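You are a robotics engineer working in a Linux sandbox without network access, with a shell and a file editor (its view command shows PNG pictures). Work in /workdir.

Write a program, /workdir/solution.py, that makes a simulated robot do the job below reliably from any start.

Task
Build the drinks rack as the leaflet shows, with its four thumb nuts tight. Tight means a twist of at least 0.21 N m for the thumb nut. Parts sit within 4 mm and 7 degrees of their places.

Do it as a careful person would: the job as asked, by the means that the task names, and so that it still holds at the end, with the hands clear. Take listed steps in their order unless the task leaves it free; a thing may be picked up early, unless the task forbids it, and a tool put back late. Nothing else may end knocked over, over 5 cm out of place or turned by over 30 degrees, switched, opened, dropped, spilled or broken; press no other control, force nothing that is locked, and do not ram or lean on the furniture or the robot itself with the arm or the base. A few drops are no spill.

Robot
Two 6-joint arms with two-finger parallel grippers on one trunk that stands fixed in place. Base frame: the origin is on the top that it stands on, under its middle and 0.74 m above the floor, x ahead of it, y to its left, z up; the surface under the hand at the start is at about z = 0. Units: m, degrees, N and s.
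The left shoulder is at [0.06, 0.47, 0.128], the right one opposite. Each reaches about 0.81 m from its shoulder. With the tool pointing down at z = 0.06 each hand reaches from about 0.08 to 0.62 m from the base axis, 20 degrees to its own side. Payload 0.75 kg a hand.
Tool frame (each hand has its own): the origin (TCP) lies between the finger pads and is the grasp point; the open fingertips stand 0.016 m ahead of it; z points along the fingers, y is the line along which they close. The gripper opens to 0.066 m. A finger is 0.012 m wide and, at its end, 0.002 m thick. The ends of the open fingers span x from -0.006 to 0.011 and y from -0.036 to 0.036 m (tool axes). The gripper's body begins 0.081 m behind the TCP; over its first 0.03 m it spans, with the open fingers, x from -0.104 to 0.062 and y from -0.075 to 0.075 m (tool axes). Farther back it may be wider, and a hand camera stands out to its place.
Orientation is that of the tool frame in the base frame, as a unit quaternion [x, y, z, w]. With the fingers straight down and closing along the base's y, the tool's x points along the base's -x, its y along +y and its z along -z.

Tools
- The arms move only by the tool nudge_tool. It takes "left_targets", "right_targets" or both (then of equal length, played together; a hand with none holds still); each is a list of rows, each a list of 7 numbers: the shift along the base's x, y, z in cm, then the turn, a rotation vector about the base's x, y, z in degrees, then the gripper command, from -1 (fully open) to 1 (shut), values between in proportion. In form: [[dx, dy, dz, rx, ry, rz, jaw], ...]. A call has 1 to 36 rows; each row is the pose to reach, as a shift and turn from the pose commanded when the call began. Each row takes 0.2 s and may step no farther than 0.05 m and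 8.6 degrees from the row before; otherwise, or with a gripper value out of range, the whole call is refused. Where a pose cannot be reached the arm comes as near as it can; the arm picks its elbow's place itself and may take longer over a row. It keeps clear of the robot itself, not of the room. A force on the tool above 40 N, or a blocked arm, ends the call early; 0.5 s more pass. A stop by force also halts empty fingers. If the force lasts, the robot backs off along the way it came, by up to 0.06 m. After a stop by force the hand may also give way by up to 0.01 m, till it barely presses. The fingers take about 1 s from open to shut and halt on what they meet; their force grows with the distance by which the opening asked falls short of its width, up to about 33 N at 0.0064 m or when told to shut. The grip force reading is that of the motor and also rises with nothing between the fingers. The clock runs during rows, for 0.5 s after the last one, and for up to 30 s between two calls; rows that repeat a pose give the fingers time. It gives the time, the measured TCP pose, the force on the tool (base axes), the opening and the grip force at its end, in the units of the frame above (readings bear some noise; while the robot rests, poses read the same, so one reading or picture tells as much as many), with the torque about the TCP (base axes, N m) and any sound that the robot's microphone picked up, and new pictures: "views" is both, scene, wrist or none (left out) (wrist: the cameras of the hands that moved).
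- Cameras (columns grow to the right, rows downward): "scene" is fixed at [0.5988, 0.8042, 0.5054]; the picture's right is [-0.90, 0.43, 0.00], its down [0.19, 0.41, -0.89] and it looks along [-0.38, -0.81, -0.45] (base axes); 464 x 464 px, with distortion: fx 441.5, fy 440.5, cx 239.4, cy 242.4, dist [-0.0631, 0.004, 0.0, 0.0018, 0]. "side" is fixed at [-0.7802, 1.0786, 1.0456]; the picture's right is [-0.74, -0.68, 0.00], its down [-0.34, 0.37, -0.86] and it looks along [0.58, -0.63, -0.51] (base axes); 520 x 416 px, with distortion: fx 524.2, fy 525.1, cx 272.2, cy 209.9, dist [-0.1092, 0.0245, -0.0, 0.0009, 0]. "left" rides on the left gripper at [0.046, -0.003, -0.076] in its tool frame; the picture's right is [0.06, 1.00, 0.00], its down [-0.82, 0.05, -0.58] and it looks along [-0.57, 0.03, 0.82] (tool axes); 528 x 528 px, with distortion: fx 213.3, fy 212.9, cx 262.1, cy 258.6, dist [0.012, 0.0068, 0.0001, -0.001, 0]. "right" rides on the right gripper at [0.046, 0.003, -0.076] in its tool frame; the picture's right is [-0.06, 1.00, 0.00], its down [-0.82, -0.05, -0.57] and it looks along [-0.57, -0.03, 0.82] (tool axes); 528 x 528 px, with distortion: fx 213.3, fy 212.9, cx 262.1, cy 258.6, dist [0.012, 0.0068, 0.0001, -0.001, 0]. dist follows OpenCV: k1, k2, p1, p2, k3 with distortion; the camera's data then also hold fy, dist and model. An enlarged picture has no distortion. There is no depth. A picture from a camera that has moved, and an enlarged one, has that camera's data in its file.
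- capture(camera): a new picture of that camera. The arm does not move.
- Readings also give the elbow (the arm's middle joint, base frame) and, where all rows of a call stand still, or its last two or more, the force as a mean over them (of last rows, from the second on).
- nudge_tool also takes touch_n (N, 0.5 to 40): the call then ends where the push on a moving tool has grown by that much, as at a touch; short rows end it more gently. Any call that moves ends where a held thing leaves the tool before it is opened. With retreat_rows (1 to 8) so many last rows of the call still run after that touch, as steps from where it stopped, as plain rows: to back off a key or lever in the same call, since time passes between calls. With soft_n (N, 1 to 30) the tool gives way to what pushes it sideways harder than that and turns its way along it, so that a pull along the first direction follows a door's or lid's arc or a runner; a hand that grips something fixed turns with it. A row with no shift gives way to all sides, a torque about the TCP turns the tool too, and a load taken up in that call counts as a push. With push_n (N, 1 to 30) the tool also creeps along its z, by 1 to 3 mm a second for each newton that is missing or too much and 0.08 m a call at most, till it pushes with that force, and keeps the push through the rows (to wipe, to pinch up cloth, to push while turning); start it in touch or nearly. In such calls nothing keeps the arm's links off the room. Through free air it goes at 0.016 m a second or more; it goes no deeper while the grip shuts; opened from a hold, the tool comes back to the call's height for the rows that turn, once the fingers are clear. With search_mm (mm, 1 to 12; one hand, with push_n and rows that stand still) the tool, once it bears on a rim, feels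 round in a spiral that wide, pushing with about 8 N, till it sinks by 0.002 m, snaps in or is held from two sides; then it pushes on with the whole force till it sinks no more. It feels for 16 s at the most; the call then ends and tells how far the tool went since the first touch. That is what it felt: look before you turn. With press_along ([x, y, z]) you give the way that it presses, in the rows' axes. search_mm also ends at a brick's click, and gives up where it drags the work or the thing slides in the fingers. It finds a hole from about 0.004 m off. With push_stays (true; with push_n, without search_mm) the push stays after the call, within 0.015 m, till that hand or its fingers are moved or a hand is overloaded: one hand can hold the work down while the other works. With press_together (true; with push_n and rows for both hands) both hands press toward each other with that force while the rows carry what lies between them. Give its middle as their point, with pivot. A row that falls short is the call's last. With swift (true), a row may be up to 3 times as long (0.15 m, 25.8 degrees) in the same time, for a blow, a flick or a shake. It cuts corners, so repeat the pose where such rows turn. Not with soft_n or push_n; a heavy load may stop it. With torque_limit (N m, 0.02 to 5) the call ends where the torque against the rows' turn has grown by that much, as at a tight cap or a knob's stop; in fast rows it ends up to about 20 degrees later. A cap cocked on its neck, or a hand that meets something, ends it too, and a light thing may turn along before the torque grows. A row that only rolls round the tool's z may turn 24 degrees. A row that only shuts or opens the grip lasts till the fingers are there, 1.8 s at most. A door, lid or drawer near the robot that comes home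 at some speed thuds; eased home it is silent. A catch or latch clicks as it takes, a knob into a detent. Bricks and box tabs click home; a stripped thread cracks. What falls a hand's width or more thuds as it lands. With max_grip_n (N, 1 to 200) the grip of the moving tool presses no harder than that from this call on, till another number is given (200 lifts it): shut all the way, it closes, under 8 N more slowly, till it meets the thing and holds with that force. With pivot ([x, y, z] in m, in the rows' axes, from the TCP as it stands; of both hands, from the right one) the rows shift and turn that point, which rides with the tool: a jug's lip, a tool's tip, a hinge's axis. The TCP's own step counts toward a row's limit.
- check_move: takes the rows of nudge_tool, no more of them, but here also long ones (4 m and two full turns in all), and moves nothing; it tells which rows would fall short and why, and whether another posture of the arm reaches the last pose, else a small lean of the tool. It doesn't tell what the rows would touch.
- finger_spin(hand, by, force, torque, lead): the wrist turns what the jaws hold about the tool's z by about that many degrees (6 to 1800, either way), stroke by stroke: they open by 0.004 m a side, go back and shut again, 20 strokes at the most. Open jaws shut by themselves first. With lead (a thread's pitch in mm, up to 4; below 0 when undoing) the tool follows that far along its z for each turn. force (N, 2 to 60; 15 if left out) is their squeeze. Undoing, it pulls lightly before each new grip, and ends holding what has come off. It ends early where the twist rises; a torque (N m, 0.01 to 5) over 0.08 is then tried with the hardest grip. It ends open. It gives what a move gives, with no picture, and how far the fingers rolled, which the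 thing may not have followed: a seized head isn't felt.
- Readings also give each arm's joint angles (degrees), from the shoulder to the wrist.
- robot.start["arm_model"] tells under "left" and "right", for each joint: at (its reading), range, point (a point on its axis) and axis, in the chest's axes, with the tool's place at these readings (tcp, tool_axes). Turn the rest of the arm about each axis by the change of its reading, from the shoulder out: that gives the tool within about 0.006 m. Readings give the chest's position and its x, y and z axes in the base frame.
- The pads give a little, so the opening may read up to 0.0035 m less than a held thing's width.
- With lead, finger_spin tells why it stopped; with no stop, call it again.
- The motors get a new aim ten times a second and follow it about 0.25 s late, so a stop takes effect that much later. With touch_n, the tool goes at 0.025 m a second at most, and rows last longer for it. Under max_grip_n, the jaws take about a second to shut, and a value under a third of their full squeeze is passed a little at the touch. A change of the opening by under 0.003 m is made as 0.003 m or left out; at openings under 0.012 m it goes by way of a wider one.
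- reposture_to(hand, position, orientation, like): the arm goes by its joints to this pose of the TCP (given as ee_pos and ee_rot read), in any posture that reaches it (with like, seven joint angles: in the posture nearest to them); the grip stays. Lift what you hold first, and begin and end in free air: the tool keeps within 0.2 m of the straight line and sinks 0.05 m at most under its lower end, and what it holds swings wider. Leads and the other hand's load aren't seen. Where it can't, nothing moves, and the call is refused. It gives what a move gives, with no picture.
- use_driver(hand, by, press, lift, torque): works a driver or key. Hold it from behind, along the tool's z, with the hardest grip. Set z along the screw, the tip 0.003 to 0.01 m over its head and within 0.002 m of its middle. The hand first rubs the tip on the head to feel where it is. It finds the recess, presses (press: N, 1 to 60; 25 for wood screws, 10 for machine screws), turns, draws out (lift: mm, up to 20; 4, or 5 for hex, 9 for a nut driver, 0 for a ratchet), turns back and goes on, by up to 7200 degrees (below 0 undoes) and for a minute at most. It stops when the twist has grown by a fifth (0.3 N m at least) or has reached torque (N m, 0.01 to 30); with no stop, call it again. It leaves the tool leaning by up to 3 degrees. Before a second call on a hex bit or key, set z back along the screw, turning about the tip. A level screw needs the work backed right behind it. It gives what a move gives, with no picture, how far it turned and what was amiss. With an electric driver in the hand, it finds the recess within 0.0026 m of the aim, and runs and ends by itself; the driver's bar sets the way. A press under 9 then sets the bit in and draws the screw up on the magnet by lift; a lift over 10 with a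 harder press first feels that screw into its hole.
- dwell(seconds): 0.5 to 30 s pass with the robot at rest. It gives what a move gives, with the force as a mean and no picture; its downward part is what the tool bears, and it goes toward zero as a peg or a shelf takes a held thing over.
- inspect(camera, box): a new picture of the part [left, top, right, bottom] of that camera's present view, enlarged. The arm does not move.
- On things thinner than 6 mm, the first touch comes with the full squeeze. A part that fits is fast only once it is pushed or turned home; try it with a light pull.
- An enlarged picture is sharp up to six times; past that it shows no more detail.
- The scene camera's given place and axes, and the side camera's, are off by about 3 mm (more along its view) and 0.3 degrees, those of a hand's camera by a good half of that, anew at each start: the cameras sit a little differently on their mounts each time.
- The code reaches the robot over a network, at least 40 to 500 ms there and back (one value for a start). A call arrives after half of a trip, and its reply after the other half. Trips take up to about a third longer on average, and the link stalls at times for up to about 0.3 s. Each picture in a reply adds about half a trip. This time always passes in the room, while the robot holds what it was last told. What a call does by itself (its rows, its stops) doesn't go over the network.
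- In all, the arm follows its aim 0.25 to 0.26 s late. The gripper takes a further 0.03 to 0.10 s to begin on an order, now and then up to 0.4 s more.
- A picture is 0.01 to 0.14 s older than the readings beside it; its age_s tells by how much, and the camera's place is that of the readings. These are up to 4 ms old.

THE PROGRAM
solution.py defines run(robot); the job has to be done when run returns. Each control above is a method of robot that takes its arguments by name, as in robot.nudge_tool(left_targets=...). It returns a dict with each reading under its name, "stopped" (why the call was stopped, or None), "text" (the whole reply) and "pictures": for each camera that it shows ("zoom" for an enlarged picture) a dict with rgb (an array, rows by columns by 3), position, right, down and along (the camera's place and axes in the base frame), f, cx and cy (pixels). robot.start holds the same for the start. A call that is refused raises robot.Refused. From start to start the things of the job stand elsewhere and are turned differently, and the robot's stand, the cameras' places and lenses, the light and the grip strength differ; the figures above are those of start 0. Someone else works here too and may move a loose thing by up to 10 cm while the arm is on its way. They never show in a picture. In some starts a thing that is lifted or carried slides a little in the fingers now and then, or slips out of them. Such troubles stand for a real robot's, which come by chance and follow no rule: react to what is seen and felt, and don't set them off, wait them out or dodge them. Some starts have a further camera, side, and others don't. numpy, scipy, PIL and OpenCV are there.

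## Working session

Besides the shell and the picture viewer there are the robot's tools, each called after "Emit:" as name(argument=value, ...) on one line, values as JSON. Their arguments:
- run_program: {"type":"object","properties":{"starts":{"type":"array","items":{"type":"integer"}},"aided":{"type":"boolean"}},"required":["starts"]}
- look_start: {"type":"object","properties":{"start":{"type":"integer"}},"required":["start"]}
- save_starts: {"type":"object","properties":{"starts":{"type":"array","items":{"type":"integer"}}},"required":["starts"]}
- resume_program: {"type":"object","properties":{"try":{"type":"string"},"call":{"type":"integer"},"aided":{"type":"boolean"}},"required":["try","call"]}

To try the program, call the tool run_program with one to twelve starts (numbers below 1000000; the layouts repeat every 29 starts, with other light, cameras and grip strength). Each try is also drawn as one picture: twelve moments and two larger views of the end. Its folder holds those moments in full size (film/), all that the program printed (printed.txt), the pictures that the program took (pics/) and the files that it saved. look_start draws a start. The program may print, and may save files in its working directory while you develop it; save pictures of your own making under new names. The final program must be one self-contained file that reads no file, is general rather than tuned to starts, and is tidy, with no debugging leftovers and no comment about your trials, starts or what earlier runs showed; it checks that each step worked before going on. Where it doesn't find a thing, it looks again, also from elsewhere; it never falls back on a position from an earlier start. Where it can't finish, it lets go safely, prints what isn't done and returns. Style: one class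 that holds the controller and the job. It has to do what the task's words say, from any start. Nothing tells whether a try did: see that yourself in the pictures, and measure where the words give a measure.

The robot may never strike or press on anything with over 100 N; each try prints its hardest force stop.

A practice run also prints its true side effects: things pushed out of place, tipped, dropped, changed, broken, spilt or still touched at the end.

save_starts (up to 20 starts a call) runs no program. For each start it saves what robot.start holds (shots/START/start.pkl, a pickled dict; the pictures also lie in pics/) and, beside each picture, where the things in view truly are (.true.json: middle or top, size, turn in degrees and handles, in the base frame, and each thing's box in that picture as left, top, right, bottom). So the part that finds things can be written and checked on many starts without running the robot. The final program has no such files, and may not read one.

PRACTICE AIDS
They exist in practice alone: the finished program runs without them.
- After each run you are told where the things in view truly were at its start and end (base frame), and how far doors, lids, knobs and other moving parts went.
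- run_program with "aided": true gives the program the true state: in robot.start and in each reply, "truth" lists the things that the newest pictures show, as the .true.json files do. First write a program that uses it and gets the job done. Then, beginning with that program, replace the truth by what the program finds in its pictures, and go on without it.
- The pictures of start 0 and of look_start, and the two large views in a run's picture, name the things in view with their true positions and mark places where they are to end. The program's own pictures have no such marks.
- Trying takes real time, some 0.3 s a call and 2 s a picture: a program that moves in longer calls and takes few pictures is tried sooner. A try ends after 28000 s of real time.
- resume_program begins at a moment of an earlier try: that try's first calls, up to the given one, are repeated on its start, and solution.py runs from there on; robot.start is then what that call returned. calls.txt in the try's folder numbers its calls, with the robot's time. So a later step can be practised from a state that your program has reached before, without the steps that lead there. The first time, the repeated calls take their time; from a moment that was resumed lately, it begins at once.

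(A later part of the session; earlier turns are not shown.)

```bash
cd /workdir/dev; cat plan.py
```

```text
from core import *

# ---------------------------------------------------------------- room taken up by an arm

def finger_points():
    """Points on one shut finger (on the side of +y), in the tool's frame."""
    points = []
    for z in np.linspace(16, -80, 13):
        low, high, inner, outer = (np.interp(-z, (-16, 40, 61, 82), row) for row in
                                   ((-2, -16, -21, -22), (10, 21, 28, 22), (0, 5, 5, 5), (2.5, 24, 28, 29)))
        points += [(x, y, z) for x in np.linspace(low, high, 2 if z > -8 else 4) for y in (inner, outer)]
    return np.array(points) * MM


FINGER_POINTS = finger_points()
# Balls (x, y, z, radius) round the gripper's body, in the tool's frame, and round the arm's links.
BODY_BALLS = np.array([(x, y, -95, 18) for x in (-12, 12) for y in range(-63, 64, 18)]
                      + [(x, y, z, 21) for x, z in ((-96, -110), (-74, -118), (-50, -122)) for y in (-10, 10)]
                      + [(48, 0, -85, 17), (32, 0, -92, 15), (0, 0, -130, 38), (0, 0, -160, 42), (0, 0, -195, 52)]) * MM
FOREARM_BALLS = np.array([(x, 0, 0, 48 if x > 170 or x < 40 else 32) for x in range(0, 300, 35)]) * MM
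UPPER_BALLS = np.array([(0, 0, z, 42) for z in range(60, 301, 40)]) * MM

TAG_COLOURS = ('green', 'blue', 'purple', 'red', 'orange', 'yellow')
PAD = np.array([3.5, 0, 8]) * MM
JOINT_REACH = np.array([.5, .5, .45, .25, .25, .18])
# Ways to grip: the part's axis along which the fingers close, its width there, the point down to
# which the fingertips go (mm), and how much less the grip is liked.
GRIPS = dict(
    divider=[(1, 5, (0, 0, 16), 0), (1, 5, (22, 0, 16), 1), (1, 5, (-22, 0, 16), 1), (1, 5, (0, 0, 26), 1)],
    post=[(axis, 20, (0, 0, z), cost) for axis in (0, 1) for z, cost in ((120, .5), (100, 0), (78, .2))],
    sign=[(0, 5, (0, 0, 18), 0), (0, 5, (0, 0, 32), 1)],
    deck=[(1, 12, (2, y, FLOOR + .8), 0) for y in (43, -43)],
    **{colour: [(0, 12, (0, 0, 11), 0), (1, 36, (0, 0, 11), 1.)] for colour in TAG_COLOURS})
NUT_WIDTH = 28.3 * MM
TURNS = dict(post=4, sign=1, deck=1, nut=6)
DEPTH = dict(divider=.012, sign=.012, post=.028, deck=.016, nut=.007, **{colour: .008 for colour in TAG_COLOURS})


def pad_height(tilt):
    """How far the middle of the pads is over the fingertips' lowest corner, at a tilt in degrees."""
    return (8 * np.cos(tilt * DEG) + 5.5 * np.sin(abs(tilt) * DEG)) * MM


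def grips_for(kind):
    """Tool poses in the part's frame."""
    if kind == 'nut':
        axes = [(pointing(yaw * DEG, tilt * DEG), tilt) for yaw in range(0, 360, 20) for tilt in (0, 20, 35)]
        return [Record(T=pose(.011 * UP - R @ PAD, R), width=NUT_WIDTH, cost=tilt / 30, tilt=tilt) for R, tilt in axes]
    grips = []
    for axis, width, point, cost in GRIPS[kind]:
        for yaw in (0, 180):
            for tilt in range(-80, 81, 10):
                axes = pointing((yaw + 90 * (1 - axis)) * DEG, tilt * DEG)
                pad = np.array(point) * MM + pad_height(tilt) * UP
                grips.append(Record(T=pose(pad - axes @ PAD, axes), width=width * MM, tilt=tilt,
                                    cost=cost + (tilt / 40) ** 2 * (1 if tilt > 0 else 1.5)))
    return grips


def loose_grips(kind, T):
    """Grips from above on a part that lies at T in any way, with the fingertips just over what it lies on."""
    low, high = SHAPES[kind].boxes[0]
    middle, floor = apply(T, (low + high) / 2), apply(T, SHAPES[kind].corners)[:, 2].min()
    ways = [UP, -UP] + [spin(2, yaw * DEG)[0] for yaw in range(0, 360, 30 if kind == 'nut' else 90)]
    grips = []
    for way, tilt, shift in product(ways, (0, 20, -20, 35, -35), (0,) if kind == 'nut' else (0, .28, -.28)):
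        width = NUT_WIDTH if kind == 'nut' and not way[2] else np.abs(way) @ (high - low)
        closing = T[:3, :3] @ way
        if width < FULL_OPEN - .004 and abs(closing[2]) < .4:
            across = unit(np.cross(closing, -UP))
            axes = np.c_[across, closing, np.cross(across, closing)] @ spin(1, tilt * DEG)
            pad = middle + shift * across * (np.abs(across @ T[:3, :3]) @ (high - low))
            pad[2] = max(pad[2], floor + pad_height(tilt) + 1.5 * MM)
            grips.append(Record(T=inverse(T) @ pose(pad - axes @ PAD, axes), width=width, tilt=tilt,
                                cost=(tilt / 30) ** 2 + abs(shift)))
    return grips


def hull_points(form):
    """Points along the edges of a shape's boxes."""
    points = []
    for low, high in form.boxes:
        ticks = [np.linspace(a, b, int((b - a) / .02) + 2) for a, b in zip(low, high)]
        grid = np.stack(np.meshgrid(*ticks), -1).reshape(-1, 3)
        points.append(grid[((grid == low) | (grid == high)).sum(1) >= 2])
    return np.concatenate(points)


def awkwardness(q):
    _, _, elbow, forearm, pitch, roll = q / DEG
    return ((forearm / 70) ** 2 + (roll / 200) ** 2 + (max(0, 40 - pitch) / 20) ** 2
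            + (max(0, -35 - elbow, elbow - 60) / 20) ** 2)


def hands_apart(first, second):
    """Whether two hands can grip one part at a time, and each of them come and go with open fingers."""
    for (a, b), back in product(((first, second), (second, first)), (0, .02, .04)):
        T = inverse(b.T) @ a.T @ pose((0, 0, -back))
        finger = np.concatenate([FINGER_POINTS + (0, a.width / 2 + spare, 0) for spare in (0, .009)])
        points = apply(T, np.r_[finger, finger * [1, -1, 1]])
        for side, form in FINGERS.items():
            outside = (points - (0, side * b.width / 2, 0)) @ form.planes[:, :3].T - form.planes[:, 3]
            if np.maximum.reduceat(outside, form.first, 1).min() < 4 * MM:
                return False
        balls = np.r_[np.c_[points, np.zeros(len(points))], np.c_[apply(T, BODY_BALLS[:, :3]), BODY_BALLS[:, 3]]]
        if (cdist(balls[:, :3], BODY_BALLS[:, :3]) - balls[:, 3:] - BODY_BALLS[:, 3]).min() < .02:
            return False
    return True


class Planner(Core):
    def furnish(self):
        for arm in self.arms:
            self.new_thing('housing', pose(arm.shoulder * [1, 1, 0]))
        for kind, place in (('pedestal', self.left.shoulder), ('pedestal', self.right.shoulder), ('foot', UP)):
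            for k in range(4):
                self.new_thing(kind, pose(place * [1, 1, 0], spin(2, k * np.pi / 4)))
        self.new_thing('mast', pose(.08 * UP, spin(1, -16 * DEG)))
        self.random = np.random.default_rng(0)
        self.grips = {kind: grips_for(kind) for kind in DEPTH}

    def balls(self, arm, q, opening, load=None):
        """Balls round the hand with its load, the forearm and the upper arm."""
        frames = self.frames(arm, q)
        finger = FINGER_POINTS + (0, opening / 2, 0)
        points = np.r_[finger, finger * [1, -1, 1], np.zeros((0, 3)) if load is None else load]
        hand = np.r_[np.c_[points, np.full(len(points), MM)], BODY_BALLS]
        return [np.c_[apply(frames[link], balls[:, :3]), balls[:, 3]]
                for link, balls in ((6, hand), (2, FOREARM_BALLS), (1, UPPER_BALLS))]

    def load(self, arm):
        thing = self.held(arm)
        return None if thing is None else apply(thing.T, hull_points(thing.shape))

    def obstacles(self, arm, ignore=(), both=True):
        """What this arm has to keep clear of: the boxes of all things and, with both, the other arm."""
        skipped = list(ignore) + self.family(arm) + ([] if both else self.family(self.other(arm)))
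        shapes = [(SHAPES[kind], np.eye(4)) for kind in ('table', 'room')]
        shapes += [(thing.shape, self.where(thing)) for thing in self.things if not any(thing is t for t in skipped)]
        if self.base.T is None or self.tray.T is None:
            shapes.append((SHAPES['clutter'], np.eye(4)))
        other = self.other(arm)
        return Record(centres=np.concatenate([apply(T, form.boxes.mean(1)) for form, T in shapes]),
                      axes=np.concatenate([np.tile(T[:3, :3], (len(form.boxes), 1, 1)) for form, T in shapes]),
                      halves=np.concatenate([(form.boxes[:, 1] - form.boxes[:, 0]) / 2 for form, _ in shapes]),
                      balls=np.concatenate(self.balls(other, other.q, other.width))[::1] if both else None)

    @staticmethod
    def gap(balls, room):
        """The least distance from the balls to the boxes, if it is under 5 cm."""
        middle = (balls[:, :3].min(0) + balls[:, :3].max(0)) / 2
        radius = (np.linalg.norm(balls[:, :3] - middle, axis=1) + balls[:, 3]).max()
        outside = np.abs(np.einsum('bi,bij->bj', middle - room.centres, room.axes)) - room.halves
        near = np.linalg.norm(np.maximum(outside, 0), axis=1) < radius + .05
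        if not near.any():
            return .05
        outside = np.abs((balls[:, :3] - room.centres[near, None]) @ room.axes[near]) - room.halves[near, None]
        return min(.05, (np.sqrt((np.maximum(outside, 0) ** 2).sum(2).min(0)) - balls[:, 3]).min())

    def clearance(self, arm, q, room, opening, load=None):
        hand, forearm, upper = self.balls(arm, q, opening, load)
        gap = min(self.gap(balls, room) for balls in (hand, forearm, upper[2:]))
        pairs = [(hand, upper)]
        if room.balls is not None:
            pairs.append((np.r_[hand[::3], hand[-len(BODY_BALLS):], forearm, upper], room.balls[::2]))
        for a, b in pairs:
            gap = min(gap, (cdist(a[:, :3], b[:, :3]) - a[:, 3:] - b[:, 3]).min() - .02)
        return gap

    # ------------------------------------------------------------ paths

    def line(self, arm, start, end, step=.01, margin=0.):
        """Postures that take the tool straight from start to end, or None."""
        motion = untwist(end @ inverse(start), start[:3, 3])
        count = int(max(np.linalg.norm(motion[:3]) / step, np.linalg.norm(motion[3:]) / (6 * DEG))) + 1
        path = [self.posture(arm, twist(motion * (k + 1) / count, start[:3, 3]) @ start, margin) for k in range(count)]
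        if any(q is None for q in path) or np.abs(np.diff(path, axis=0)).max(initial=0) > 1:
            return None
        return path

    @staticmethod
    def between(a, b, step):
        """Postures on the straight way in joint space, about step metres apart."""
        count = int(np.linalg.norm((b - a) * JOINT_REACH) / step) + 1
        return [a + (b - a) * (k + 1) / count for k in range(count)]

    def detours(self, arm, goal):
        """Postures by way of which the arm may get to goal: at first those just over the straight way."""
        start, end = (self.frames(arm, q)[6] for q in (arm.q, goal))
        poses = [raised(T, height) for height in (.03, .06, .1, .14, .18, .22) for T in (start, end)]
        for spread in np.linspace(.5, 3, 240):
            along, turned = self.random.uniform(-.1, 1.1, 2)
            place = start[:3, 3] + along * (end - start)[:3, 3] + self.random.normal(size=3) * .04 * spread
            place[2] = max(start[2, 3], end[2, 3]) + self.random.uniform(-.02, .08) * spread
            poses.append(pose(place, turn(turned * turn_of(end @ inverse(start))) @ start[:3, :3]))
        for k, T in enumerate(poses):
            T = self.eased(arm, T, 12)
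            if T is not None:
                yield self.posture(arm, T)
            if k > 60:
                q = arm.q + (goal - arm.q) * self.random.uniform(-.1, 1.1, 6)
                q += (self.random.normal(size=6) * [.15, .2, .2, .15, .15, .15] - [0, .2, .1, 0, 0, 0]) * k / 100
                yield np.clip(q, JOINT_LOW, JOINT_HIGH)

    def route(self, arm, goal):
        """Corners of a short clear way through joint space to the posture goal, or None."""
        room, load, opening = self.obstacles(arm), self.load(arm), max(arm.opening, arm.width)
        ends = [(q, self.clearance(arm, q, room, opening, load)) for q in (arm.q, goal)]
        stops = [arm.q, goal]

        def free(q):
            wanted = min([.022] + [gap - MM + .02 * np.abs(q - end).max() for end, gap in ends])
            return self.clearance(arm, q, room, opening, load) > wanted

        @cache
        def joined(a, b):
            way = self.between(stops[a], stops[b], .015)
            return all(free(way[k]) for k in np.argsort([-(k & -k) for k in range(1, len(way) + 1)]))

        detours = filter(free, self.detours(arm, goal))
        for count in (0, 35, 90):
            stops += islice(detours, count)
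            spans = cdist(stops * JOINT_REACH, stops * JOINT_REACH) + .02
            queue, reached = [(0, 0, [0])], set()
            while queue:
                _, length, way = heappop(queue)
                if way[-1] in reached or len(way) > 1 and not joined(*way[-2:]):
                    continue
                if way[-1] == 1:
                    return [stops[k] for k in way[1:]]
                reached.add(way[-1])
                for k, span in enumerate(spans[way[-1]]):
                    heappush(queue, (length + span + spans[k, 1], length + span, way + [k]))
        return None

    # ------------------------------------------------------------ choosing grips

    def eased(self, arm, T, most=25):
        """T, leaned away from the shoulder as far as it takes to reach it; None if that is more than most."""
        axis = unit(np.cross(T[:3, 3] - arm.shoulder, UP))
        for lean in range(0, most + 1):
            leaned = pose(T[:3, 3], turn(axis * lean * DEG) @ T[:3, :3])
            if self.posture(arm, leaned, 2 * DEG) is not None:
                return leaned
        return None

    def strain(self, arm, T, kind):
        """How awkward it is to set a part in, or take it out, with the tool at T; infinite if the arm can't."""
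        q = self.posture(arm, T, 3 * DEG)
        if q is None:
            return np.inf
        above = self.eased(arm, raised(T, DEPTH[kind] + .004), 4) if kind == 'nut' else raised(T, DEPTH[kind] + .03)
        higher = None if above is None else self.posture(arm, above, 2 * DEG)
        if higher is None or np.abs(q - higher).max() > 1:
            return np.inf
        return awkwardness(q)

    def fits(self, arm, T, grip, room):
        """The widest of the usual openings with which the hand is clear at T and on its way out, or None."""
        poses = [self.eased(arm, P) for P in (T, raised(T, .04), T @ pose((0, 0, -.03)))]
        if all(P is not None for P in poses):
            for spare in (.018, .010):
                opening = min(grip.width + spare, FULL_OPEN)
                if all(self.clearance(arm, self.posture(arm, P), room, opening) > 0 for P in poses):
                    return opening
        return None

    def allowed(self, arm, T, opening):
        """Whether the robot lets the hand come as near to its own body as it is at T, and a little nearer."""
        inward = min(((place - T[:3, 3]) * [1, 1, 0] for place in (arm.shoulder, UP)), key=np.linalg.norm)
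        if np.linalg.norm(inward) > .26 or T[2, 3] > .15:
            return True
        poses = [self.eased(arm, pose(.006 * unit(inward)) @ P) for P in (raised(T, .12), T @ pose((0, 0, -.06)), T)]
        if any(P is None for P in poses):
            return False
        origin, postures = arm.q if arm.aim is None else arm.aim, [self.posture(arm, P) for P in poses]
        rows = self.targets(origin, self.between(origin, postures[0], .12) + postures[1:], opening)
        return 'body' not in self.robot.check_move(**{arm.name + '_targets': rows})['text']

    def options(self, thing, places, grips):
        """The arms and grips that reach a thing at any of the places, the easiest first."""
        found = [Record(arm=arm, grip=grip, place=T, cost=grip.cost + self.strain(arm, T @ grip.T, thing.kind))
                 for grip in grips for T in places if (T @ grip.T)[2, 2] < -.3 for arm in self.arms]
        return sorted((option for option in found if np.isfinite(option.cost)), key=lambda option: option.cost)

    def plan(self, thing, goals):
        """How to take a thing to one of the goals or else to a halt on the way, or None.

        Gives the arm and grip that take it and those that put it; they differ if it has to be stood up."""
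        rooms = {arm.name: self.obstacles(arm, [thing], both=False) for arm in self.arms}
        here, grips, checked = self.where(thing), self.grips[thing.kind], {}

        def clear(option, place):
            arm, T = option.arm, place @ option.grip.T
            key = (arm.name, T.tobytes())
            if key not in checked:
                opening = self.fits(arm, T, option.grip, rooms[arm.name])
                checked[key] = opening is not None and self.allowed(arm, T, opening)
            return checked[key]

        def best_clear(options, count):
            return list(islice((option for option in options if clear(option, option.place)), count))

        if here[2, 2] < .7:
            halts = list(islice(self.halts(thing), 24))
            takes = best_clear(self.options(thing, [here], loose_grips(thing.kind, here)), 24)
            return self.handover(thing, takes, self.options(thing, halts or goals, grips), clear, bool(halts))
        takes = self.options(thing, [here], grips)
        puts = [put for put in self.options(thing, goals, grips) if thing.kind != 'nut' or put.grip.tilt == 0]
        pairs = sorted(((take, put) for take in takes for put in puts if take.arm is put.arm and take.grip is put.grip),
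                       key=lambda pair: pair[0].cost + pair[1].cost)
        best = next((Record(take=take, put=put, place=put.place, cost=take.cost + put.cost, halt=False)
                     for take, put in pairs if clear(take, here) and clear(put, put.place)), None)
        if best is not None and best.cost < 9:
            return best
        takes, puts = best_clear(takes, 12), best_clear(puts, 12)
        for halt in islice(self.halts(thing), 150 if takes and puts else 0):
            legs = []
            for choices in (takes, puts):
                ranked = sorted(((option.cost + self.strain(option.arm, halt @ option.grip.T, thing.kind), option)
                                 for option in choices), key=lambda entry: entry[0])
                legs.append([entry for entry in ranked if np.isfinite(entry[0])])
            if all(legs) and (best is None or 6 + legs[0][0][0] + legs[1][0][0] < best.cost - .2):
                legs = [next((entry for entry in leg if clear(entry[1], halt)), None) for leg in legs]
                if all(legs) and (best is None or 6 + legs[0][0] + legs[1][0] < best.cost):
                    take = legs[0][1]
                    best = Record(take=take, put=take, place=halt, cost=6 + legs[0][0] + legs[1][0], halt=True)
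        return best

    def handover(self, thing, takes, puts, clear, halt):
        """A plan in which one hand takes a lying thing and holds it out for the other, or None."""
        pairs = sorted(((take, put) for take in takes for put in puts if take.arm is not put.arm),
                       key=lambda pair: pair[0].cost + pair[1].cost)
        apart, plans = {}, []
        for take, put in pairs:
            key = (take.arm.name, id(take.grip), id(put.grip))
            if key not in apart:
                apart[key] = hands_apart(take.grip, put.grip)
            if apart[key] and clear(put, put.place):
                apart[key] = False
                cost, meeting = self.meeting(thing, take, put)
                plans.append(Record(take=take, put=put, meeting=meeting, place=put.place, halt=halt,
                                    cost=12 + take.cost + put.cost + cost))
            if len(plans) > 5 and any(np.isfinite(plan.cost) for plan in plans) or len(plans) > 40:
                break
        return min((plan for plan in plans if np.isfinite(plan.cost)), key=lambda plan: plan.cost, default=None)

    def meeting(self, thing, *hands):
        """The cost and the pose of the easiest place in the air where both hands can hold a thing."""
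        best, points = (np.inf, None), hull_points(thing.shape)
        stations = [(hand.arm, hand.grip.T @ pose((0, 0, -back)), self.obstacles(hand.arm, [thing], both=False))
                    for hand in hands for back in (0, .08)]
        for axes in Rotation.random(700, self.random).as_matrix():
            T = pose(self.random.uniform((.12, -.12, .14), (.32, .12, .4)), axes)
            postures = [self.posture(arm, T @ tool, 6 * DEG) for arm, tool, _ in stations]
            if all(q is not None for q in postures):
                cost = sum(map(awkwardness, postures)) / 2 + 10 * T[2, 3]
                if cost < best[0] and all(self.clearance(arm, q, room, FULL_OPEN, apply(inverse(tool), points)) > .035
                                          for q, (arm, tool, room) in zip(postures, stations)):
                    best = cost, T
        return best

    def halts(self, thing):
        """Free poses on the table where a thing can be stood up, those between the arms first."""
        if thing.kind in ('divider', 'sign'):
            return
        room, points = self.obstacles(self.left, [thing], both=False), hull_points(thing.shape)
        for field in ('centres', 'axes', 'halves'):
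            setattr(room, field, getattr(room, field)[1:])
        spots = [(x, y, 0) for x in np.arange(.08, .5, .03) for y in np.arange(-.42, .43, .03)]
        for spot in sorted(spots, key=lambda spot: np.hypot(spot[0] - .15, 2 * spot[1])):
            for yaw in range(0, 360, 90 if thing.kind == 'nut' else 30):
                T = pose(spot, spin(2, yaw * DEG))
                if self.gap(np.c_[apply(T, points), np.zeros(len(points))], room) > .025:
                    yield T
```

```bash
cd /workdir/dev; cat skills.py
```

```text
from search import *
U = np.array([1000] * 3 + [1 / DEG] * 3)

# Doubt on a part's pose between the pads, and what is added to it because the part may slide there.
GRIPPED = np.array([1 * MM, .35 * MM, 1.3 * MM, .6 * DEG, 1.7 * DEG, .9 * DEG])
SLIDING = np.array([3 * MM, .1 * MM, 4 * MM, .15 * DEG, 5 * DEG, .15 * DEG])
SEATED = doubts(1, 1, 1.5, 1.5)
# Tool poses from which the left hand (and, mirrored, the right) looks over the table: place, yaw and tilt.
LOOKOUTS = (((.34, .38, .32), 0, 0), ((.29, .14, .30), -30, 5), ((.36, .12, .26), -90, 10), ((.20, .10, .30), -70, 0),
            ((.24, .24, .30), -160, -5), ((.22, .28, .32), 0, -10), ((.44, .30, .27), -10, 5), ((.34, .44, .30), 70, 0))
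SIGHT = spin(1, -12 * DEG)[:, 2]
# Flat parts show badly to the hand that holds them, so the other hand looks at their face: its axis.
FACES = dict(divider=1, sign=0, deck=2, **{colour: 0 for colour in TAG_COLOURS})
LETTERS = dict(red='A', orange='B', yellow='C', green='D', blue='E', purple='F')
# Thumb nuts: the height of one that bears on the deck, its thread's pitch, the wrist's sweep in a stroke,
# the twist (N m) that is asked for, and the rise in the wrist's torque that is aimed at.
NUT_SPAN, OFF_AXIS = NUT_WIDTH + .02, 2.5 * MM
NUT_SEAT, PITCH, SWEEP, ASKED, TIGHT = (FLOOR - 1.2) * MM, 1 * MM, 290 * DEG, .21, .31


class Skills(Search):
    def travel(self, arm, q):
        """Takes the arm to the posture q through free air."""
        if arm.lost or arm.aim is None:
            with suppress(self.robot.Refused):
                self.reposture(arm, arm.q)
        corners = None if q is None else self.route(arm, q)
        if corners is None:
            raise RuntimeError('there is no clear way')
        path, step = [arm.q], .04 if self.held(arm) is None else .028
        for corner in corners:
            path += self.between(path[-1], corner, step)
        if not self.follow(arm, path[1:-1] + [q + share * (path[-2] - q) for share in (.4, .12, 0)]):
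            raise RuntimeError('the arm was stopped on its way')

    def park(self, arm):
        q = self.posture(arm, pose(arm.shoulder + (.24, -.03 * np.sign(arm.shoulder[1]), .19), pointing(0, 0)))
        if np.abs(q - arm.q).max() > .1:
            self.travel(arm, q)

    def glide(self, arm, T, step=.008, push=None, free=True):
        """Takes the tool straight to T, or leaned as little as it takes to get there."""
        T = self.eased(arm, T)
        path = None if T is None else self.line(arm, self.where(arm), T, step)
        if path is None:
            raise RuntimeError('a place is out of reach')
        if not self.follow(arm, path, push, free) and free and push is None:
            raise RuntimeError('the hand was stopped on its way')

    def miss(self, arm, T, point):
        """How far a point (in the tool's frame) and the tool's axes are from where they are with the tool at T."""
        now = self.where(arm)
        return np.r_[apply(now, point) - apply(T, point), turn_of(now @ inverse(T))]

    def line_up(self, arm, T, back, point, within=.7 * MM, turned=.8 * DEG, short=np.inf):
        """Nears T from the side of back in short steps, so that no joint turns round, until it ends in line."""
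        for attempt in range(3):
            for distance in (.015, .010, .005, 0)[attempt == 0:]:
                self.glide(arm, pose(distance * back) @ T)
            miss = self.miss(arm, self.eased(arm, T), point)
            self.log('  lined up', miss * U)
            if (np.linalg.norm(np.cross(miss[:3], back)) < within and np.linalg.norm(miss[3:]) < turned
                    and abs(miss[:3] @ back) < short):
                return

    def set_fingers(self, arm, opening):
        arm.opening = float(np.clip(opening, 0, FULL_OPEN))
        self.play(arm, [self.resting_aim(arm) if arm.rest is None else arm.rest] * 6)

    # ------------------------------------------------------------ looking

    def go_and_see(self, arm, targets, distance, tilts=(0, 20, 40), face=np.zeros(3)):
        """Takes a free hand to where its camera has the best sight of some things or points, and of a face."""
        centre = np.mean([(t if isinstance(t, np.ndarray) else self.corners(t)).mean(0) for t in targets], 0)
        room, choices = self.obstacles(arm), []
        for yaw, tilt, away in product(range(0, 360, 20), tilts, distance * np.array([1, 1.3, 1.65])):
            axes = pointing(yaw * DEG, tilt * DEG)
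            T = pose(centre - axes @ (away * SIGHT + arm.mount[:3, 3]), axes)
            q = self.posture(arm, T, 3 * DEG)
            if q is not None and self.clearance(arm, q, room, FULL_OPEN) > .03:
                sight = np.mean([self.seen(arm, T, target) for target in targets]) + .8 * abs(axes @ SIGHT @ face)
                choices.append((1.3 * sight - away - .02 * np.abs(q - arm.q).sum(), q))
        for _, q in sorted(choices, key=lambda choice: -choice[0])[:3]:
            if self.route(arm, q) is not None:
                arm.opening = FULL_OPEN
                self.travel(arm, q)
                return True
        return False

    def watch(self, arm, thing, *more):
        """Takes a free hand to where it sees a thing from the side; a flat one, from before its face."""
        face = self.where(thing)[:3, FACES[thing.kind]] if thing.kind in FACES else np.zeros(3)
        distance = .12 + .45 * np.ptp(self.corners(thing), axis=0).max()
        return self.go_and_see(arm, [thing, *more], distance, (12, 25, 38, 50), face)

    def nearest_arm(self, point):
        return self.left if point[1] > 0 else self.right

    def seek(self, thing):
        """Looks for a lost thing in or on the place that it was bound for, and round where it came down."""
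        errand, arm = thing.errand, self.nearest_arm(thing.last)
        if (thing.fallen and errand is not None and errand.parent is not None
                and np.hypot(*((self.where(errand.parent) @ errand.slot)[:3, 3] - thing.last)[:2]) < .05):
            guesses = [raised(errand.slot, share * DEPTH[thing.kind]) @ pose(axes=spin(1, tilt * DEG)) for share, tilt in
                       ((1, 0), (0, 0), (.5, 8), (.5, -8), (-1, 0))[:4 + (thing.kind == 'nut')]]
            for eye in (arm, self.other(arm)):
                self.believe(thing, guesses[0], doubts(4, 2.5, 3, 3), errand.parent)
                self.park(self.other(eye))
                if self.watch(eye, thing):
                    if self.measure(self.photograph(eye, self.corners(thing), .04), thing, guesses[1:], least=.65):
                        self.log('check', thing)
                        return
            thing.T = thing.parent = None
        for level, distance in ((self.level(thing.last, -UP), .22), (0, .34)):
            ring = np.array([(*thing.last[:2], level) + spin(2, a) @ (.07, 0, .01) for a in np.arange(8) * np.pi / 4])
            self.park(self.other(arm))
            if thing.T is None and self.go_and_see(arm, [ring], distance):
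                self.look_round(arm)

    def survey(self, wanted, thorough=False):
        """Looks from one place after another, until the wanted things are known."""
        def found():
            return all(self.known(thing) for thing in wanted)

        for thing in wanted:
            if thing.T is None and thing.last is not None:
                self.seek(thing)
        for jitter, arm in product((0, 1), self.arms):
            side = np.sign(arm.shoulder[1])
            for k, (place, yaw, tilt) in enumerate(LOOKOUTS):
                if found() and not (thorough and not jitter and k < 5):
                    break
                x, y, z, turned = jitter * self.random.uniform((-.07, -.07, 0, -50), (.07, .07, .05, 50))
                T = pose(np.multiply(place, (1, side, 1)) + (x, y, z), pointing((side * yaw + turned) * DEG, tilt * DEG))
                q = self.posture(arm, T)
                self.park(self.other(arm))
                if q is not None and self.clearance(arm, q, self.obstacles(arm), FULL_OPEN) > .015:
                    arm.opening = FULL_OPEN
                    self.travel(arm, q)
                    self.look_round(arm)
        if not found():
            raise RuntimeError('not found: ' + ', '.join(thing.kind for thing in wanted if not self.known(thing)))

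    def letter_is_upright(self, view, tag):
        T = inverse(self.camera(view.arm)) @ self.where(tag)
        side = -np.sign(T[:3, 3] @ T[:3, 0])
        y, z = np.meshgrid(side * np.arange(-14, 14, .25), np.arange(27, 3, -.25))
        pixels = project(view, apply(T, np.dstack([0 * y + 5.8 * side, y, z]) * MM)).astype(np.float32)
        face = cv2.remap(view.image.min(2), pixels[..., 0], pixels[..., 1], cv2.INTER_LINEAR)
        print_ = cv2.putText(np.zeros((60, 60), np.float32), LETTERS[tag.kind], (8, 50), cv2.FONT_HERSHEY_SIMPLEX, 2, 1, 6)
        inks = [np.uint8(image > (np.median(image) + image.max()) / 2) for image in (face, print_)]
        seen, wanted = (cv2.resize(np.float32(ink[y:y + h, x:x + w]), (12, 12), interpolation=cv2.INTER_AREA)
                        for ink, (x, y, w, h) in zip(inks, map(cv2.boundingRect, inks)))
        self.log('  letter', (seen * (wanted - wanted[::-1, ::-1])).sum())
        return (seen * (wanted - wanted[::-1, ::-1])).sum() > 0

    def examine(self, thing):
        """Tells which way up a fallen nut or tag lies, from its collar or its letter."""
        eye = self.nearest_arm(self.where(thing)[:3, 3])
        if thing.parent is None and thing.kind in TAG_COLOURS + ('nut',):
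            self.park(self.other(eye))
            self.watch(eye, thing)
            self.loosen(thing, doubts(1, .5, 1, 2))
            view, over = self.photograph(eye, self.corners(thing)), twist(np.r_[0, 0, 0, np.pi, 0, 0], middle_of(thing))
            if not self.measure(view, thing, [thing.T @ over] * (thing.kind == 'nut'), least=.5):
                self.lose(thing)
                raise RuntimeError(f'the {thing.kind} is not where it seemed to be')
            if thing.kind != 'nut' and not self.letter_is_upright(view, thing):
                self.believe(thing, thing.T @ over, doubts(2, 1, 2, 3))
            self.log('EXAMINED', thing.kind, thing.T[:3, 3] * 1000, thing.T[:3, 2])
        thing.fallen = False

    def gauge(self, arm, thing, view=None):
        """Measures how a thing sits in the fingers, where it may have slid down."""
        if view is None:
            view = self.photograph(arm, self.corners(thing), .02)
        self.loosen(thing, SLIDING, pose(PAD))
        down = -self.where(arm)[2, :3] * [1, 0, 1]
        lengths = dict(nut=(.006,), deck=(.007,)).get(thing.kind, (.007, .014, .021, .028))
        if thing is self.deck:
            self.loosen(thing, doubts(0, 0, .5, .5), pose(PAD))
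        self.measure(view, thing, [pose(down * length) @ thing.T for length in lengths], enough=.8)
        self.log('check', thing)
        self.log('  in hand', untwist(thing.T @ arm.grip.T, PAD) * U)

    def surroundings(self, parent, slot):
        """Points round a place on the rack."""
        if np.abs(slot[:2, 3]).max() < MM:
            return apply(self.where(parent), np.array([(*at, z) for at in CORNERS for z in (46, 90, 130)]) * MM)
        ticks = (-.05, 0, .05)
        return apply(self.where(parent), np.clip(slot[:3, 3] + list(product(ticks, ticks, (.008,))),
                                                 parent.shape.low, parent.shape.high))

    def take_aim(self, eye, arm, thing, parent, near):
        """Measures a held thing and the part of the rack that it goes into."""
        if parent is not None and thing is not self.deck:
            self.track(self.photograph(arm, near, .03), parent)
        if eye is arm:
            self.gauge(arm, thing)
            return
        view = self.photograph(eye, np.r_[near, self.corners(thing)], .02)
        self.track(view, parent)
        for post in self.things:
            if thing is self.deck and post.kind == 'post':
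                self.measure(view, post)
        self.gauge(arm, thing, view)
        self.measure(self.photograph(arm, self.corners(thing), .02), thing)
        self.log('  in hand 2', untwist(thing.T @ arm.grip.T, PAD) * U)

    # ------------------------------------------------------------ handling

    def locate(self, arm, thing):
        """Measures a thing that is about to be taken; drops it from what is known if it isn't there."""
        self.loosen(thing, doubts(2.5, .2, .3, 4) if thing.parent is None else doubts(.4, .1, .3, .3))
        view = self.photograph(arm, self.corners(thing), .03)
        if thing.parent is not None:
            self.track(view, thing.parent)
        if not self.measure(view, thing, least=.5):
            self.lose(thing)
            raise RuntimeError(f'the {thing.kind} is not where it was')
        self.log('check', thing)

    def approach(self, arm, thing, grip):
        """A clear posture short of a grip, from which the thing is looked at."""
        T, room = self.where(thing) @ grip.T, self.obstacles(arm, both=False)
        for back in ((-15, 0, -70), (0, 0, -70), (15, 0, -60), (0, 0, -45), (0, 0, -30)):
            above = self.eased(arm, T @ pose(np.array(back) * MM))
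            q = None if above is None else self.posture(arm, above)
            if q is not None and self.clearance(arm, q, room, FULL_OPEN) > 4 * MM:
                break
        return q

    def take(self, arm, thing, grip):
        """Closes the fingers on a thing, which may be in the other hand. Gives the tool's pose."""
        arm.opening, arm.grip = FULL_OPEN, grip
        self.travel(arm, self.approach(arm, thing, grip))
        if thing.parent is self.other(arm):
            self.measure(self.photograph(arm, self.corners(thing), .03), thing, least=.7)
            T, arm.opening = self.where(thing) @ grip.T, min(grip.width + .018, FULL_OPEN)
        else:
            self.locate(arm, thing)
            T = self.where(thing) @ grip.T
            arm.opening = self.fits(arm, T, grip, self.obstacles(arm, [thing], both=False)) or grip.width + .01
        self.glide(arm, T @ pose((0, 0, -.028)))
        if thing.parent is None:
            self.locate(arm, thing)
            T = self.where(thing) @ grip.T
        self.line_up(arm, T @ pose((0, 0, -.006)), -T[:3, 2], PAD, within=1.2 * MM, turned=1.5 * DEG)
        self.glide(arm, T, free=False)
        self.set_fingers(arm, 0)
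        self.log('  gripped', arm.width, arm.squeeze, self.miss(arm, T, PAD) * U)
        if not self.holds(arm):
            raise RuntimeError(f'the fingers missed the {thing.kind}')
        off = untwist(inverse(self.where(arm)) @ T, PAD) * [1, 0, 1, 0, 1, 0]
        self.believe(thing, twist(off, PAD) @ inverse(grip.T), GRIPPED, arm, pose(PAD))
        return T

    def pick(self, arm, thing, grip):
        parent = thing.parent
        T = self.take(arm, thing, grip)
        thing.origin = parent, inverse(self.where(parent)) @ T @ inverse(grip.T)
        self.glide(arm, raised(T, DEPTH[thing.kind]), .006, free=False)
        self.glide(arm, raised(T, DEPTH[thing.kind] + .025), .012, free=False)
        if thing.kind not in ('divider', 'sign'):
            self.gauge(arm, thing)

    def hand_over(self, thing, plan):
        """Passes a held thing to the other hand, which takes it by its usual grip."""
        giver, taker = plan.take.arm, plan.put.arm
        self.travel(giver, self.posture(giver, plan.meeting @ plan.take.grip.T))
        self.gauge(giver, thing)
        if self.watch(taker, thing):
            self.gauge(giver, thing, self.photograph(taker, self.corners(thing), .03))
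        self.take(taker, thing, plan.put.grip)
        thing.origin = thing.errand.parent, thing.errand.slot
        self.let_go(giver)
        self.park(giver)

    def let_go(self, arm):
        self.set_fingers(arm, max(arm.opening, arm.width + .013))
        self.glide(arm, self.where(arm) @ pose((0, 0, -.03)), free=False)
        self.glide(arm, self.where(arm) @ pose((0, 0, -.035)), .015, free=False)

    def put(self, arm, thing, parent, slot):
        """Sets a held thing into its slot on parent, or down on the table, and lets go of it."""
        depth, eye, drift = DEPTH[thing.kind], arm, np.zeros(3)
        near = None if parent is None else self.surroundings(parent, slot)
        fine = (.4 * MM, .2 * DEG) if thing is self.deck else (.7 * MM, 1 * DEG)

        def tool(height):
            return pose(drift + height * UP) @ self.where(parent) @ slot @ inverse(thing.T)

        def miss():
            return self.miss(arm, tool(0), thing.T[:3, 3])

        def short():
            feet = np.c_[CORNERS, [FLOOR] * 4] * MM if thing is self.deck else np.zeros((1, 3))
            return max(self.miss(arm, tool(0), point)[2] for point in apply(thing.T, feet))

        hover = self.eased(arm, tool(depth + .028))
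        self.travel(arm, None if hover is None else self.posture(arm, hover))
        for attempt in range(8 if thing.kind == 'nut' else 5):
            if eye is arm and parent is not None and (thing.kind in FACES or attempt == 2):
                if self.watch(self.other(arm), thing, near):
                    eye = self.other(arm)
            self.take_aim(eye, arm, thing, parent, near)
            if eye is not arm:
                self.glide(arm, tool(depth + .018))
                self.take_aim(eye, arm, thing, parent, near)
            if parent is not None:
                self.line_up(arm, tool(depth + .004), UP, thing.T[:3, 3], *fine)
            for push in (None, -5 * UP):
                self.glide(arm, tool(max(depth - .007, 0)), .004, free=False, push=push)
                self.log('  entered', miss() * U, self.reply[arm.name + '_ft_force'])
                if miss()[2] < depth - .003:
                    self.glide(arm, tool(0), .005, push=-4 * UP)
                    self.log('  seated', miss() * U, self.reply[arm.name + '_ft_force'])
                    break
            self.take_aim(eye, arm, thing, parent, near)
            self.log('  short', miss() * U)
            if short() < (.009 if thing is self.deck else .003):
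                break
            if thing.kind == 'nut':
                drift = spin(2, attempt * 144 * DEG)[0] * (1.5 if attempt < 5 else .7) * MM
            else:
                drift = np.clip(drift + miss()[:3], -1.5 * MM, 1.5 * MM) * [1, 1, 0] * (attempt % 2 == 0)
            self.glide(arm, tool(depth + .028), free=False)
        else:
            raise RuntimeError(f'the {thing.kind} does not go in')
        self.believe(thing, slot, SEATED, parent)
        self.let_go(arm)
        self.confirm(thing, None if eye is arm and thing.kind in FACES else eye)

    @staticmethod
    def sits(thing, slot):
        off = untwist(inverse(slot) @ thing.T, middle_of(thing))
        return max(np.hypot(*off[:2]), off[2]) < 3.2 * MM and np.linalg.norm(off[3:]) < 6 * DEG

    def confirm(self, thing, eye=None):
        """Makes sure that a thing sits where it is believed to; looks from elsewhere before it says otherwise."""
        parent, slot, seen = thing.parent, thing.T, None
        nearest = self.nearest_arm(self.where(thing)[:3, 3])
        for attempt, eye in list(enumerate((eye, nearest, self.other(nearest))))[eye is None:]:
            self.believe(thing, slot, SEATED, parent)
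            if attempt:
                self.park(self.other(eye))
                if not self.watch(eye, thing):
                    continue
            view = self.photograph(eye, self.corners(thing), .03)
            if parent is not None:
                self.track(view, parent)
            if self.measure(view, thing, [raised(slot, .005)] * (thing.kind in FACES)):
                seen = thing.T
                self.log('check', thing)
                self.log('  placed', untwist(inverse(slot) @ thing.T, middle_of(thing)) * U)
                if parent is None or self.sits(thing, slot):
                    return
        if seen is None:
            self.lose(thing, fallen=True)
        else:
            self.believe(thing, seen, SEATED, parent)
        raise RuntimeError(f'the {thing.kind} does not sit in its place')

    # ------------------------------------------------------------ nuts

    def roll(self, arm, angle, step=6 * DEG, **options):
        """Turns the wrist until it reads angle, nodding so that a gripped nut stays in place. False if stopped."""
        aim, nod = arm.rest if arm.aim is None else arm.aim, OFF_AXIS / HAND * (arm.opening == 0)
        arm.rest = np.r_[arm.rest[:5], angle]
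        angles = np.linspace(arm.q[5], angle, int(abs(angle - arm.q[5]) / step) + 2)[1:]
        return self.play(arm, [np.r_[aim[:4], aim[4] + nod * (np.cos(aim[5]) - np.cos(a)), a] for a in angles], **options)

    def wrist_torque(self, arm):
        return -self.where(arm)[:3, 2] @ self.reply[arm.name + '_ft_torque']

    def grip_nut(self, arm, nut):
        """Takes hold of a nut on its stud, with the wrist turned back. False if it didn't show there."""
        def tool(height):
            foot = self.where(nut)[:3, 3] + max(NUT_SEAT + 2 * MM - nut.T[2, 3], 0) * UP
            axes = pointing(np.arctan2(*(foot - arm.shoulder)[1::-1]), 0) @ spin(2, -SWEEP / 2)
            return pose(foot + (height + .0125) * UP - axes @ (OFF_AXIS, 0, PAD[2]), axes)

        def miss():
            return self.miss(arm, tool(0), PAD)[:3]

        arm.opening = NUT_SPAN
        if np.linalg.norm(miss()) > .03:
            self.travel(arm, self.posture(arm, self.eased(arm, tool(.04))))
            self.glide(arm, tool(.015))
        else:
            if miss()[2] < -2 * MM:
                self.glide(arm, raised(self.where(arm), .015), free=False)
            self.roll(arm, -SWEEP / 2, 16 * DEG)
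        self.loosen(self.base, doubts(.8, 0, 0, .2))
        self.loosen(nut, doubts(.3, .4, .5, 0))
        if not self.measure(self.photograph(arm, self.corners(nut), .02), nut, least=.45):
            self.let_go(arm)
            self.confirm(nut, arm)
            return False
        if np.hypot(*miss()[:2]) > 1.5 * MM or not -2.5 * MM < miss()[2] < (2.5 + 1.5 * (nut.T[2, 3] > NUT_SEAT + MM)) * MM:
            self.line_up(arm, tool(0), UP, PAD, 1.2 * MM, 2 * DEG, 1.8 * MM)
        self.set_fingers(arm, 0)
        if nut.T[2, 3] > NUT_SEAT + 4.5 * MM:
            self.glide(arm, raised(self.where(arm), -1.5 * MM), push=-4 * UP)
        self.log('  SCREW height', round(nut.T[2, 3] * 1000 - FLOOR, 2), 'miss', self.miss(arm, tool(0), PAD) * U, arm.width, arm.squeeze)
        return True

    def wrench(self, arm, nut):
        """One stroke on a gripped nut; gives the highest twist that it bore.

        Near the deck the wrist goes in small steps, as its torque is only read well at rest."""
        slack = (nut.T[2, 3] - NUT_SEAT - .6 * MM) / PITCH * 2 * np.pi
        start, width, twists = arm.q[5], arm.width, [0]
        while arm.q[5] < SWEEP / 2 - 5 * DEG and self.holds(arm) and arm.width > width - MM:
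            free = min(start + slack, SWEEP / 2)
            if len(twists) > 1 and twists[-1] < .07 and free > arm.q[5] + 20 * DEG:
                if not self.roll(arm, free, torque_limit=.1):
                    slack = 0
                    continue
                arm.idle.append(self.wrist_torque(arm))
            else:
                self.roll(arm, arm.q[5] + (12 if twists[-1] < .07 else 6 if twists[-1] < .18 else 4) * DEG)
            twists.append(self.wrist_torque(arm) - np.median(arm.idle))
            if twists[-1] > TIGHT - .05:
                self.take_readings(self.robot.dwell(seconds=.5))
                twists[-1] = (twists[-1] + self.wrist_torque(arm) - np.median(arm.idle)) / 2
            self.log('    twist', round((arm.q[5] - start) / DEG), round(twists[-1], 3), arm.width, np.round(self.reply[arm.name + '_ft_force'], 0), round(np.median(arm.idle), 3))
            if twists[-1] > TIGHT or max(twists[:-2], default=0) > max(.18, *twists[-2:]):
                break
        nut.T = raised(nut.T, -PITCH * (arm.q[5] - start) / (2 * np.pi))
        self.set_fingers(arm, NUT_SPAN)
        return max(twists)

    def tighten(self, arm, nut):
        """Runs a nut down its stud and pulls it tight: to the aim, or several times as hard as the fingers can."""
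        surplus = 0
        for _ in range(18):
            if self.grip_nut(arm, nut):
                most = self.wrench(arm, nut)
                surplus += max(most - ASKED, 0)
                if (most > TIGHT or surplus > .15) and nut.T[2, 3] < NUT_SEAT + 1.5 * MM:
                    self.let_go(arm)
                    return
        raise RuntimeError('a nut does not get tight')
```

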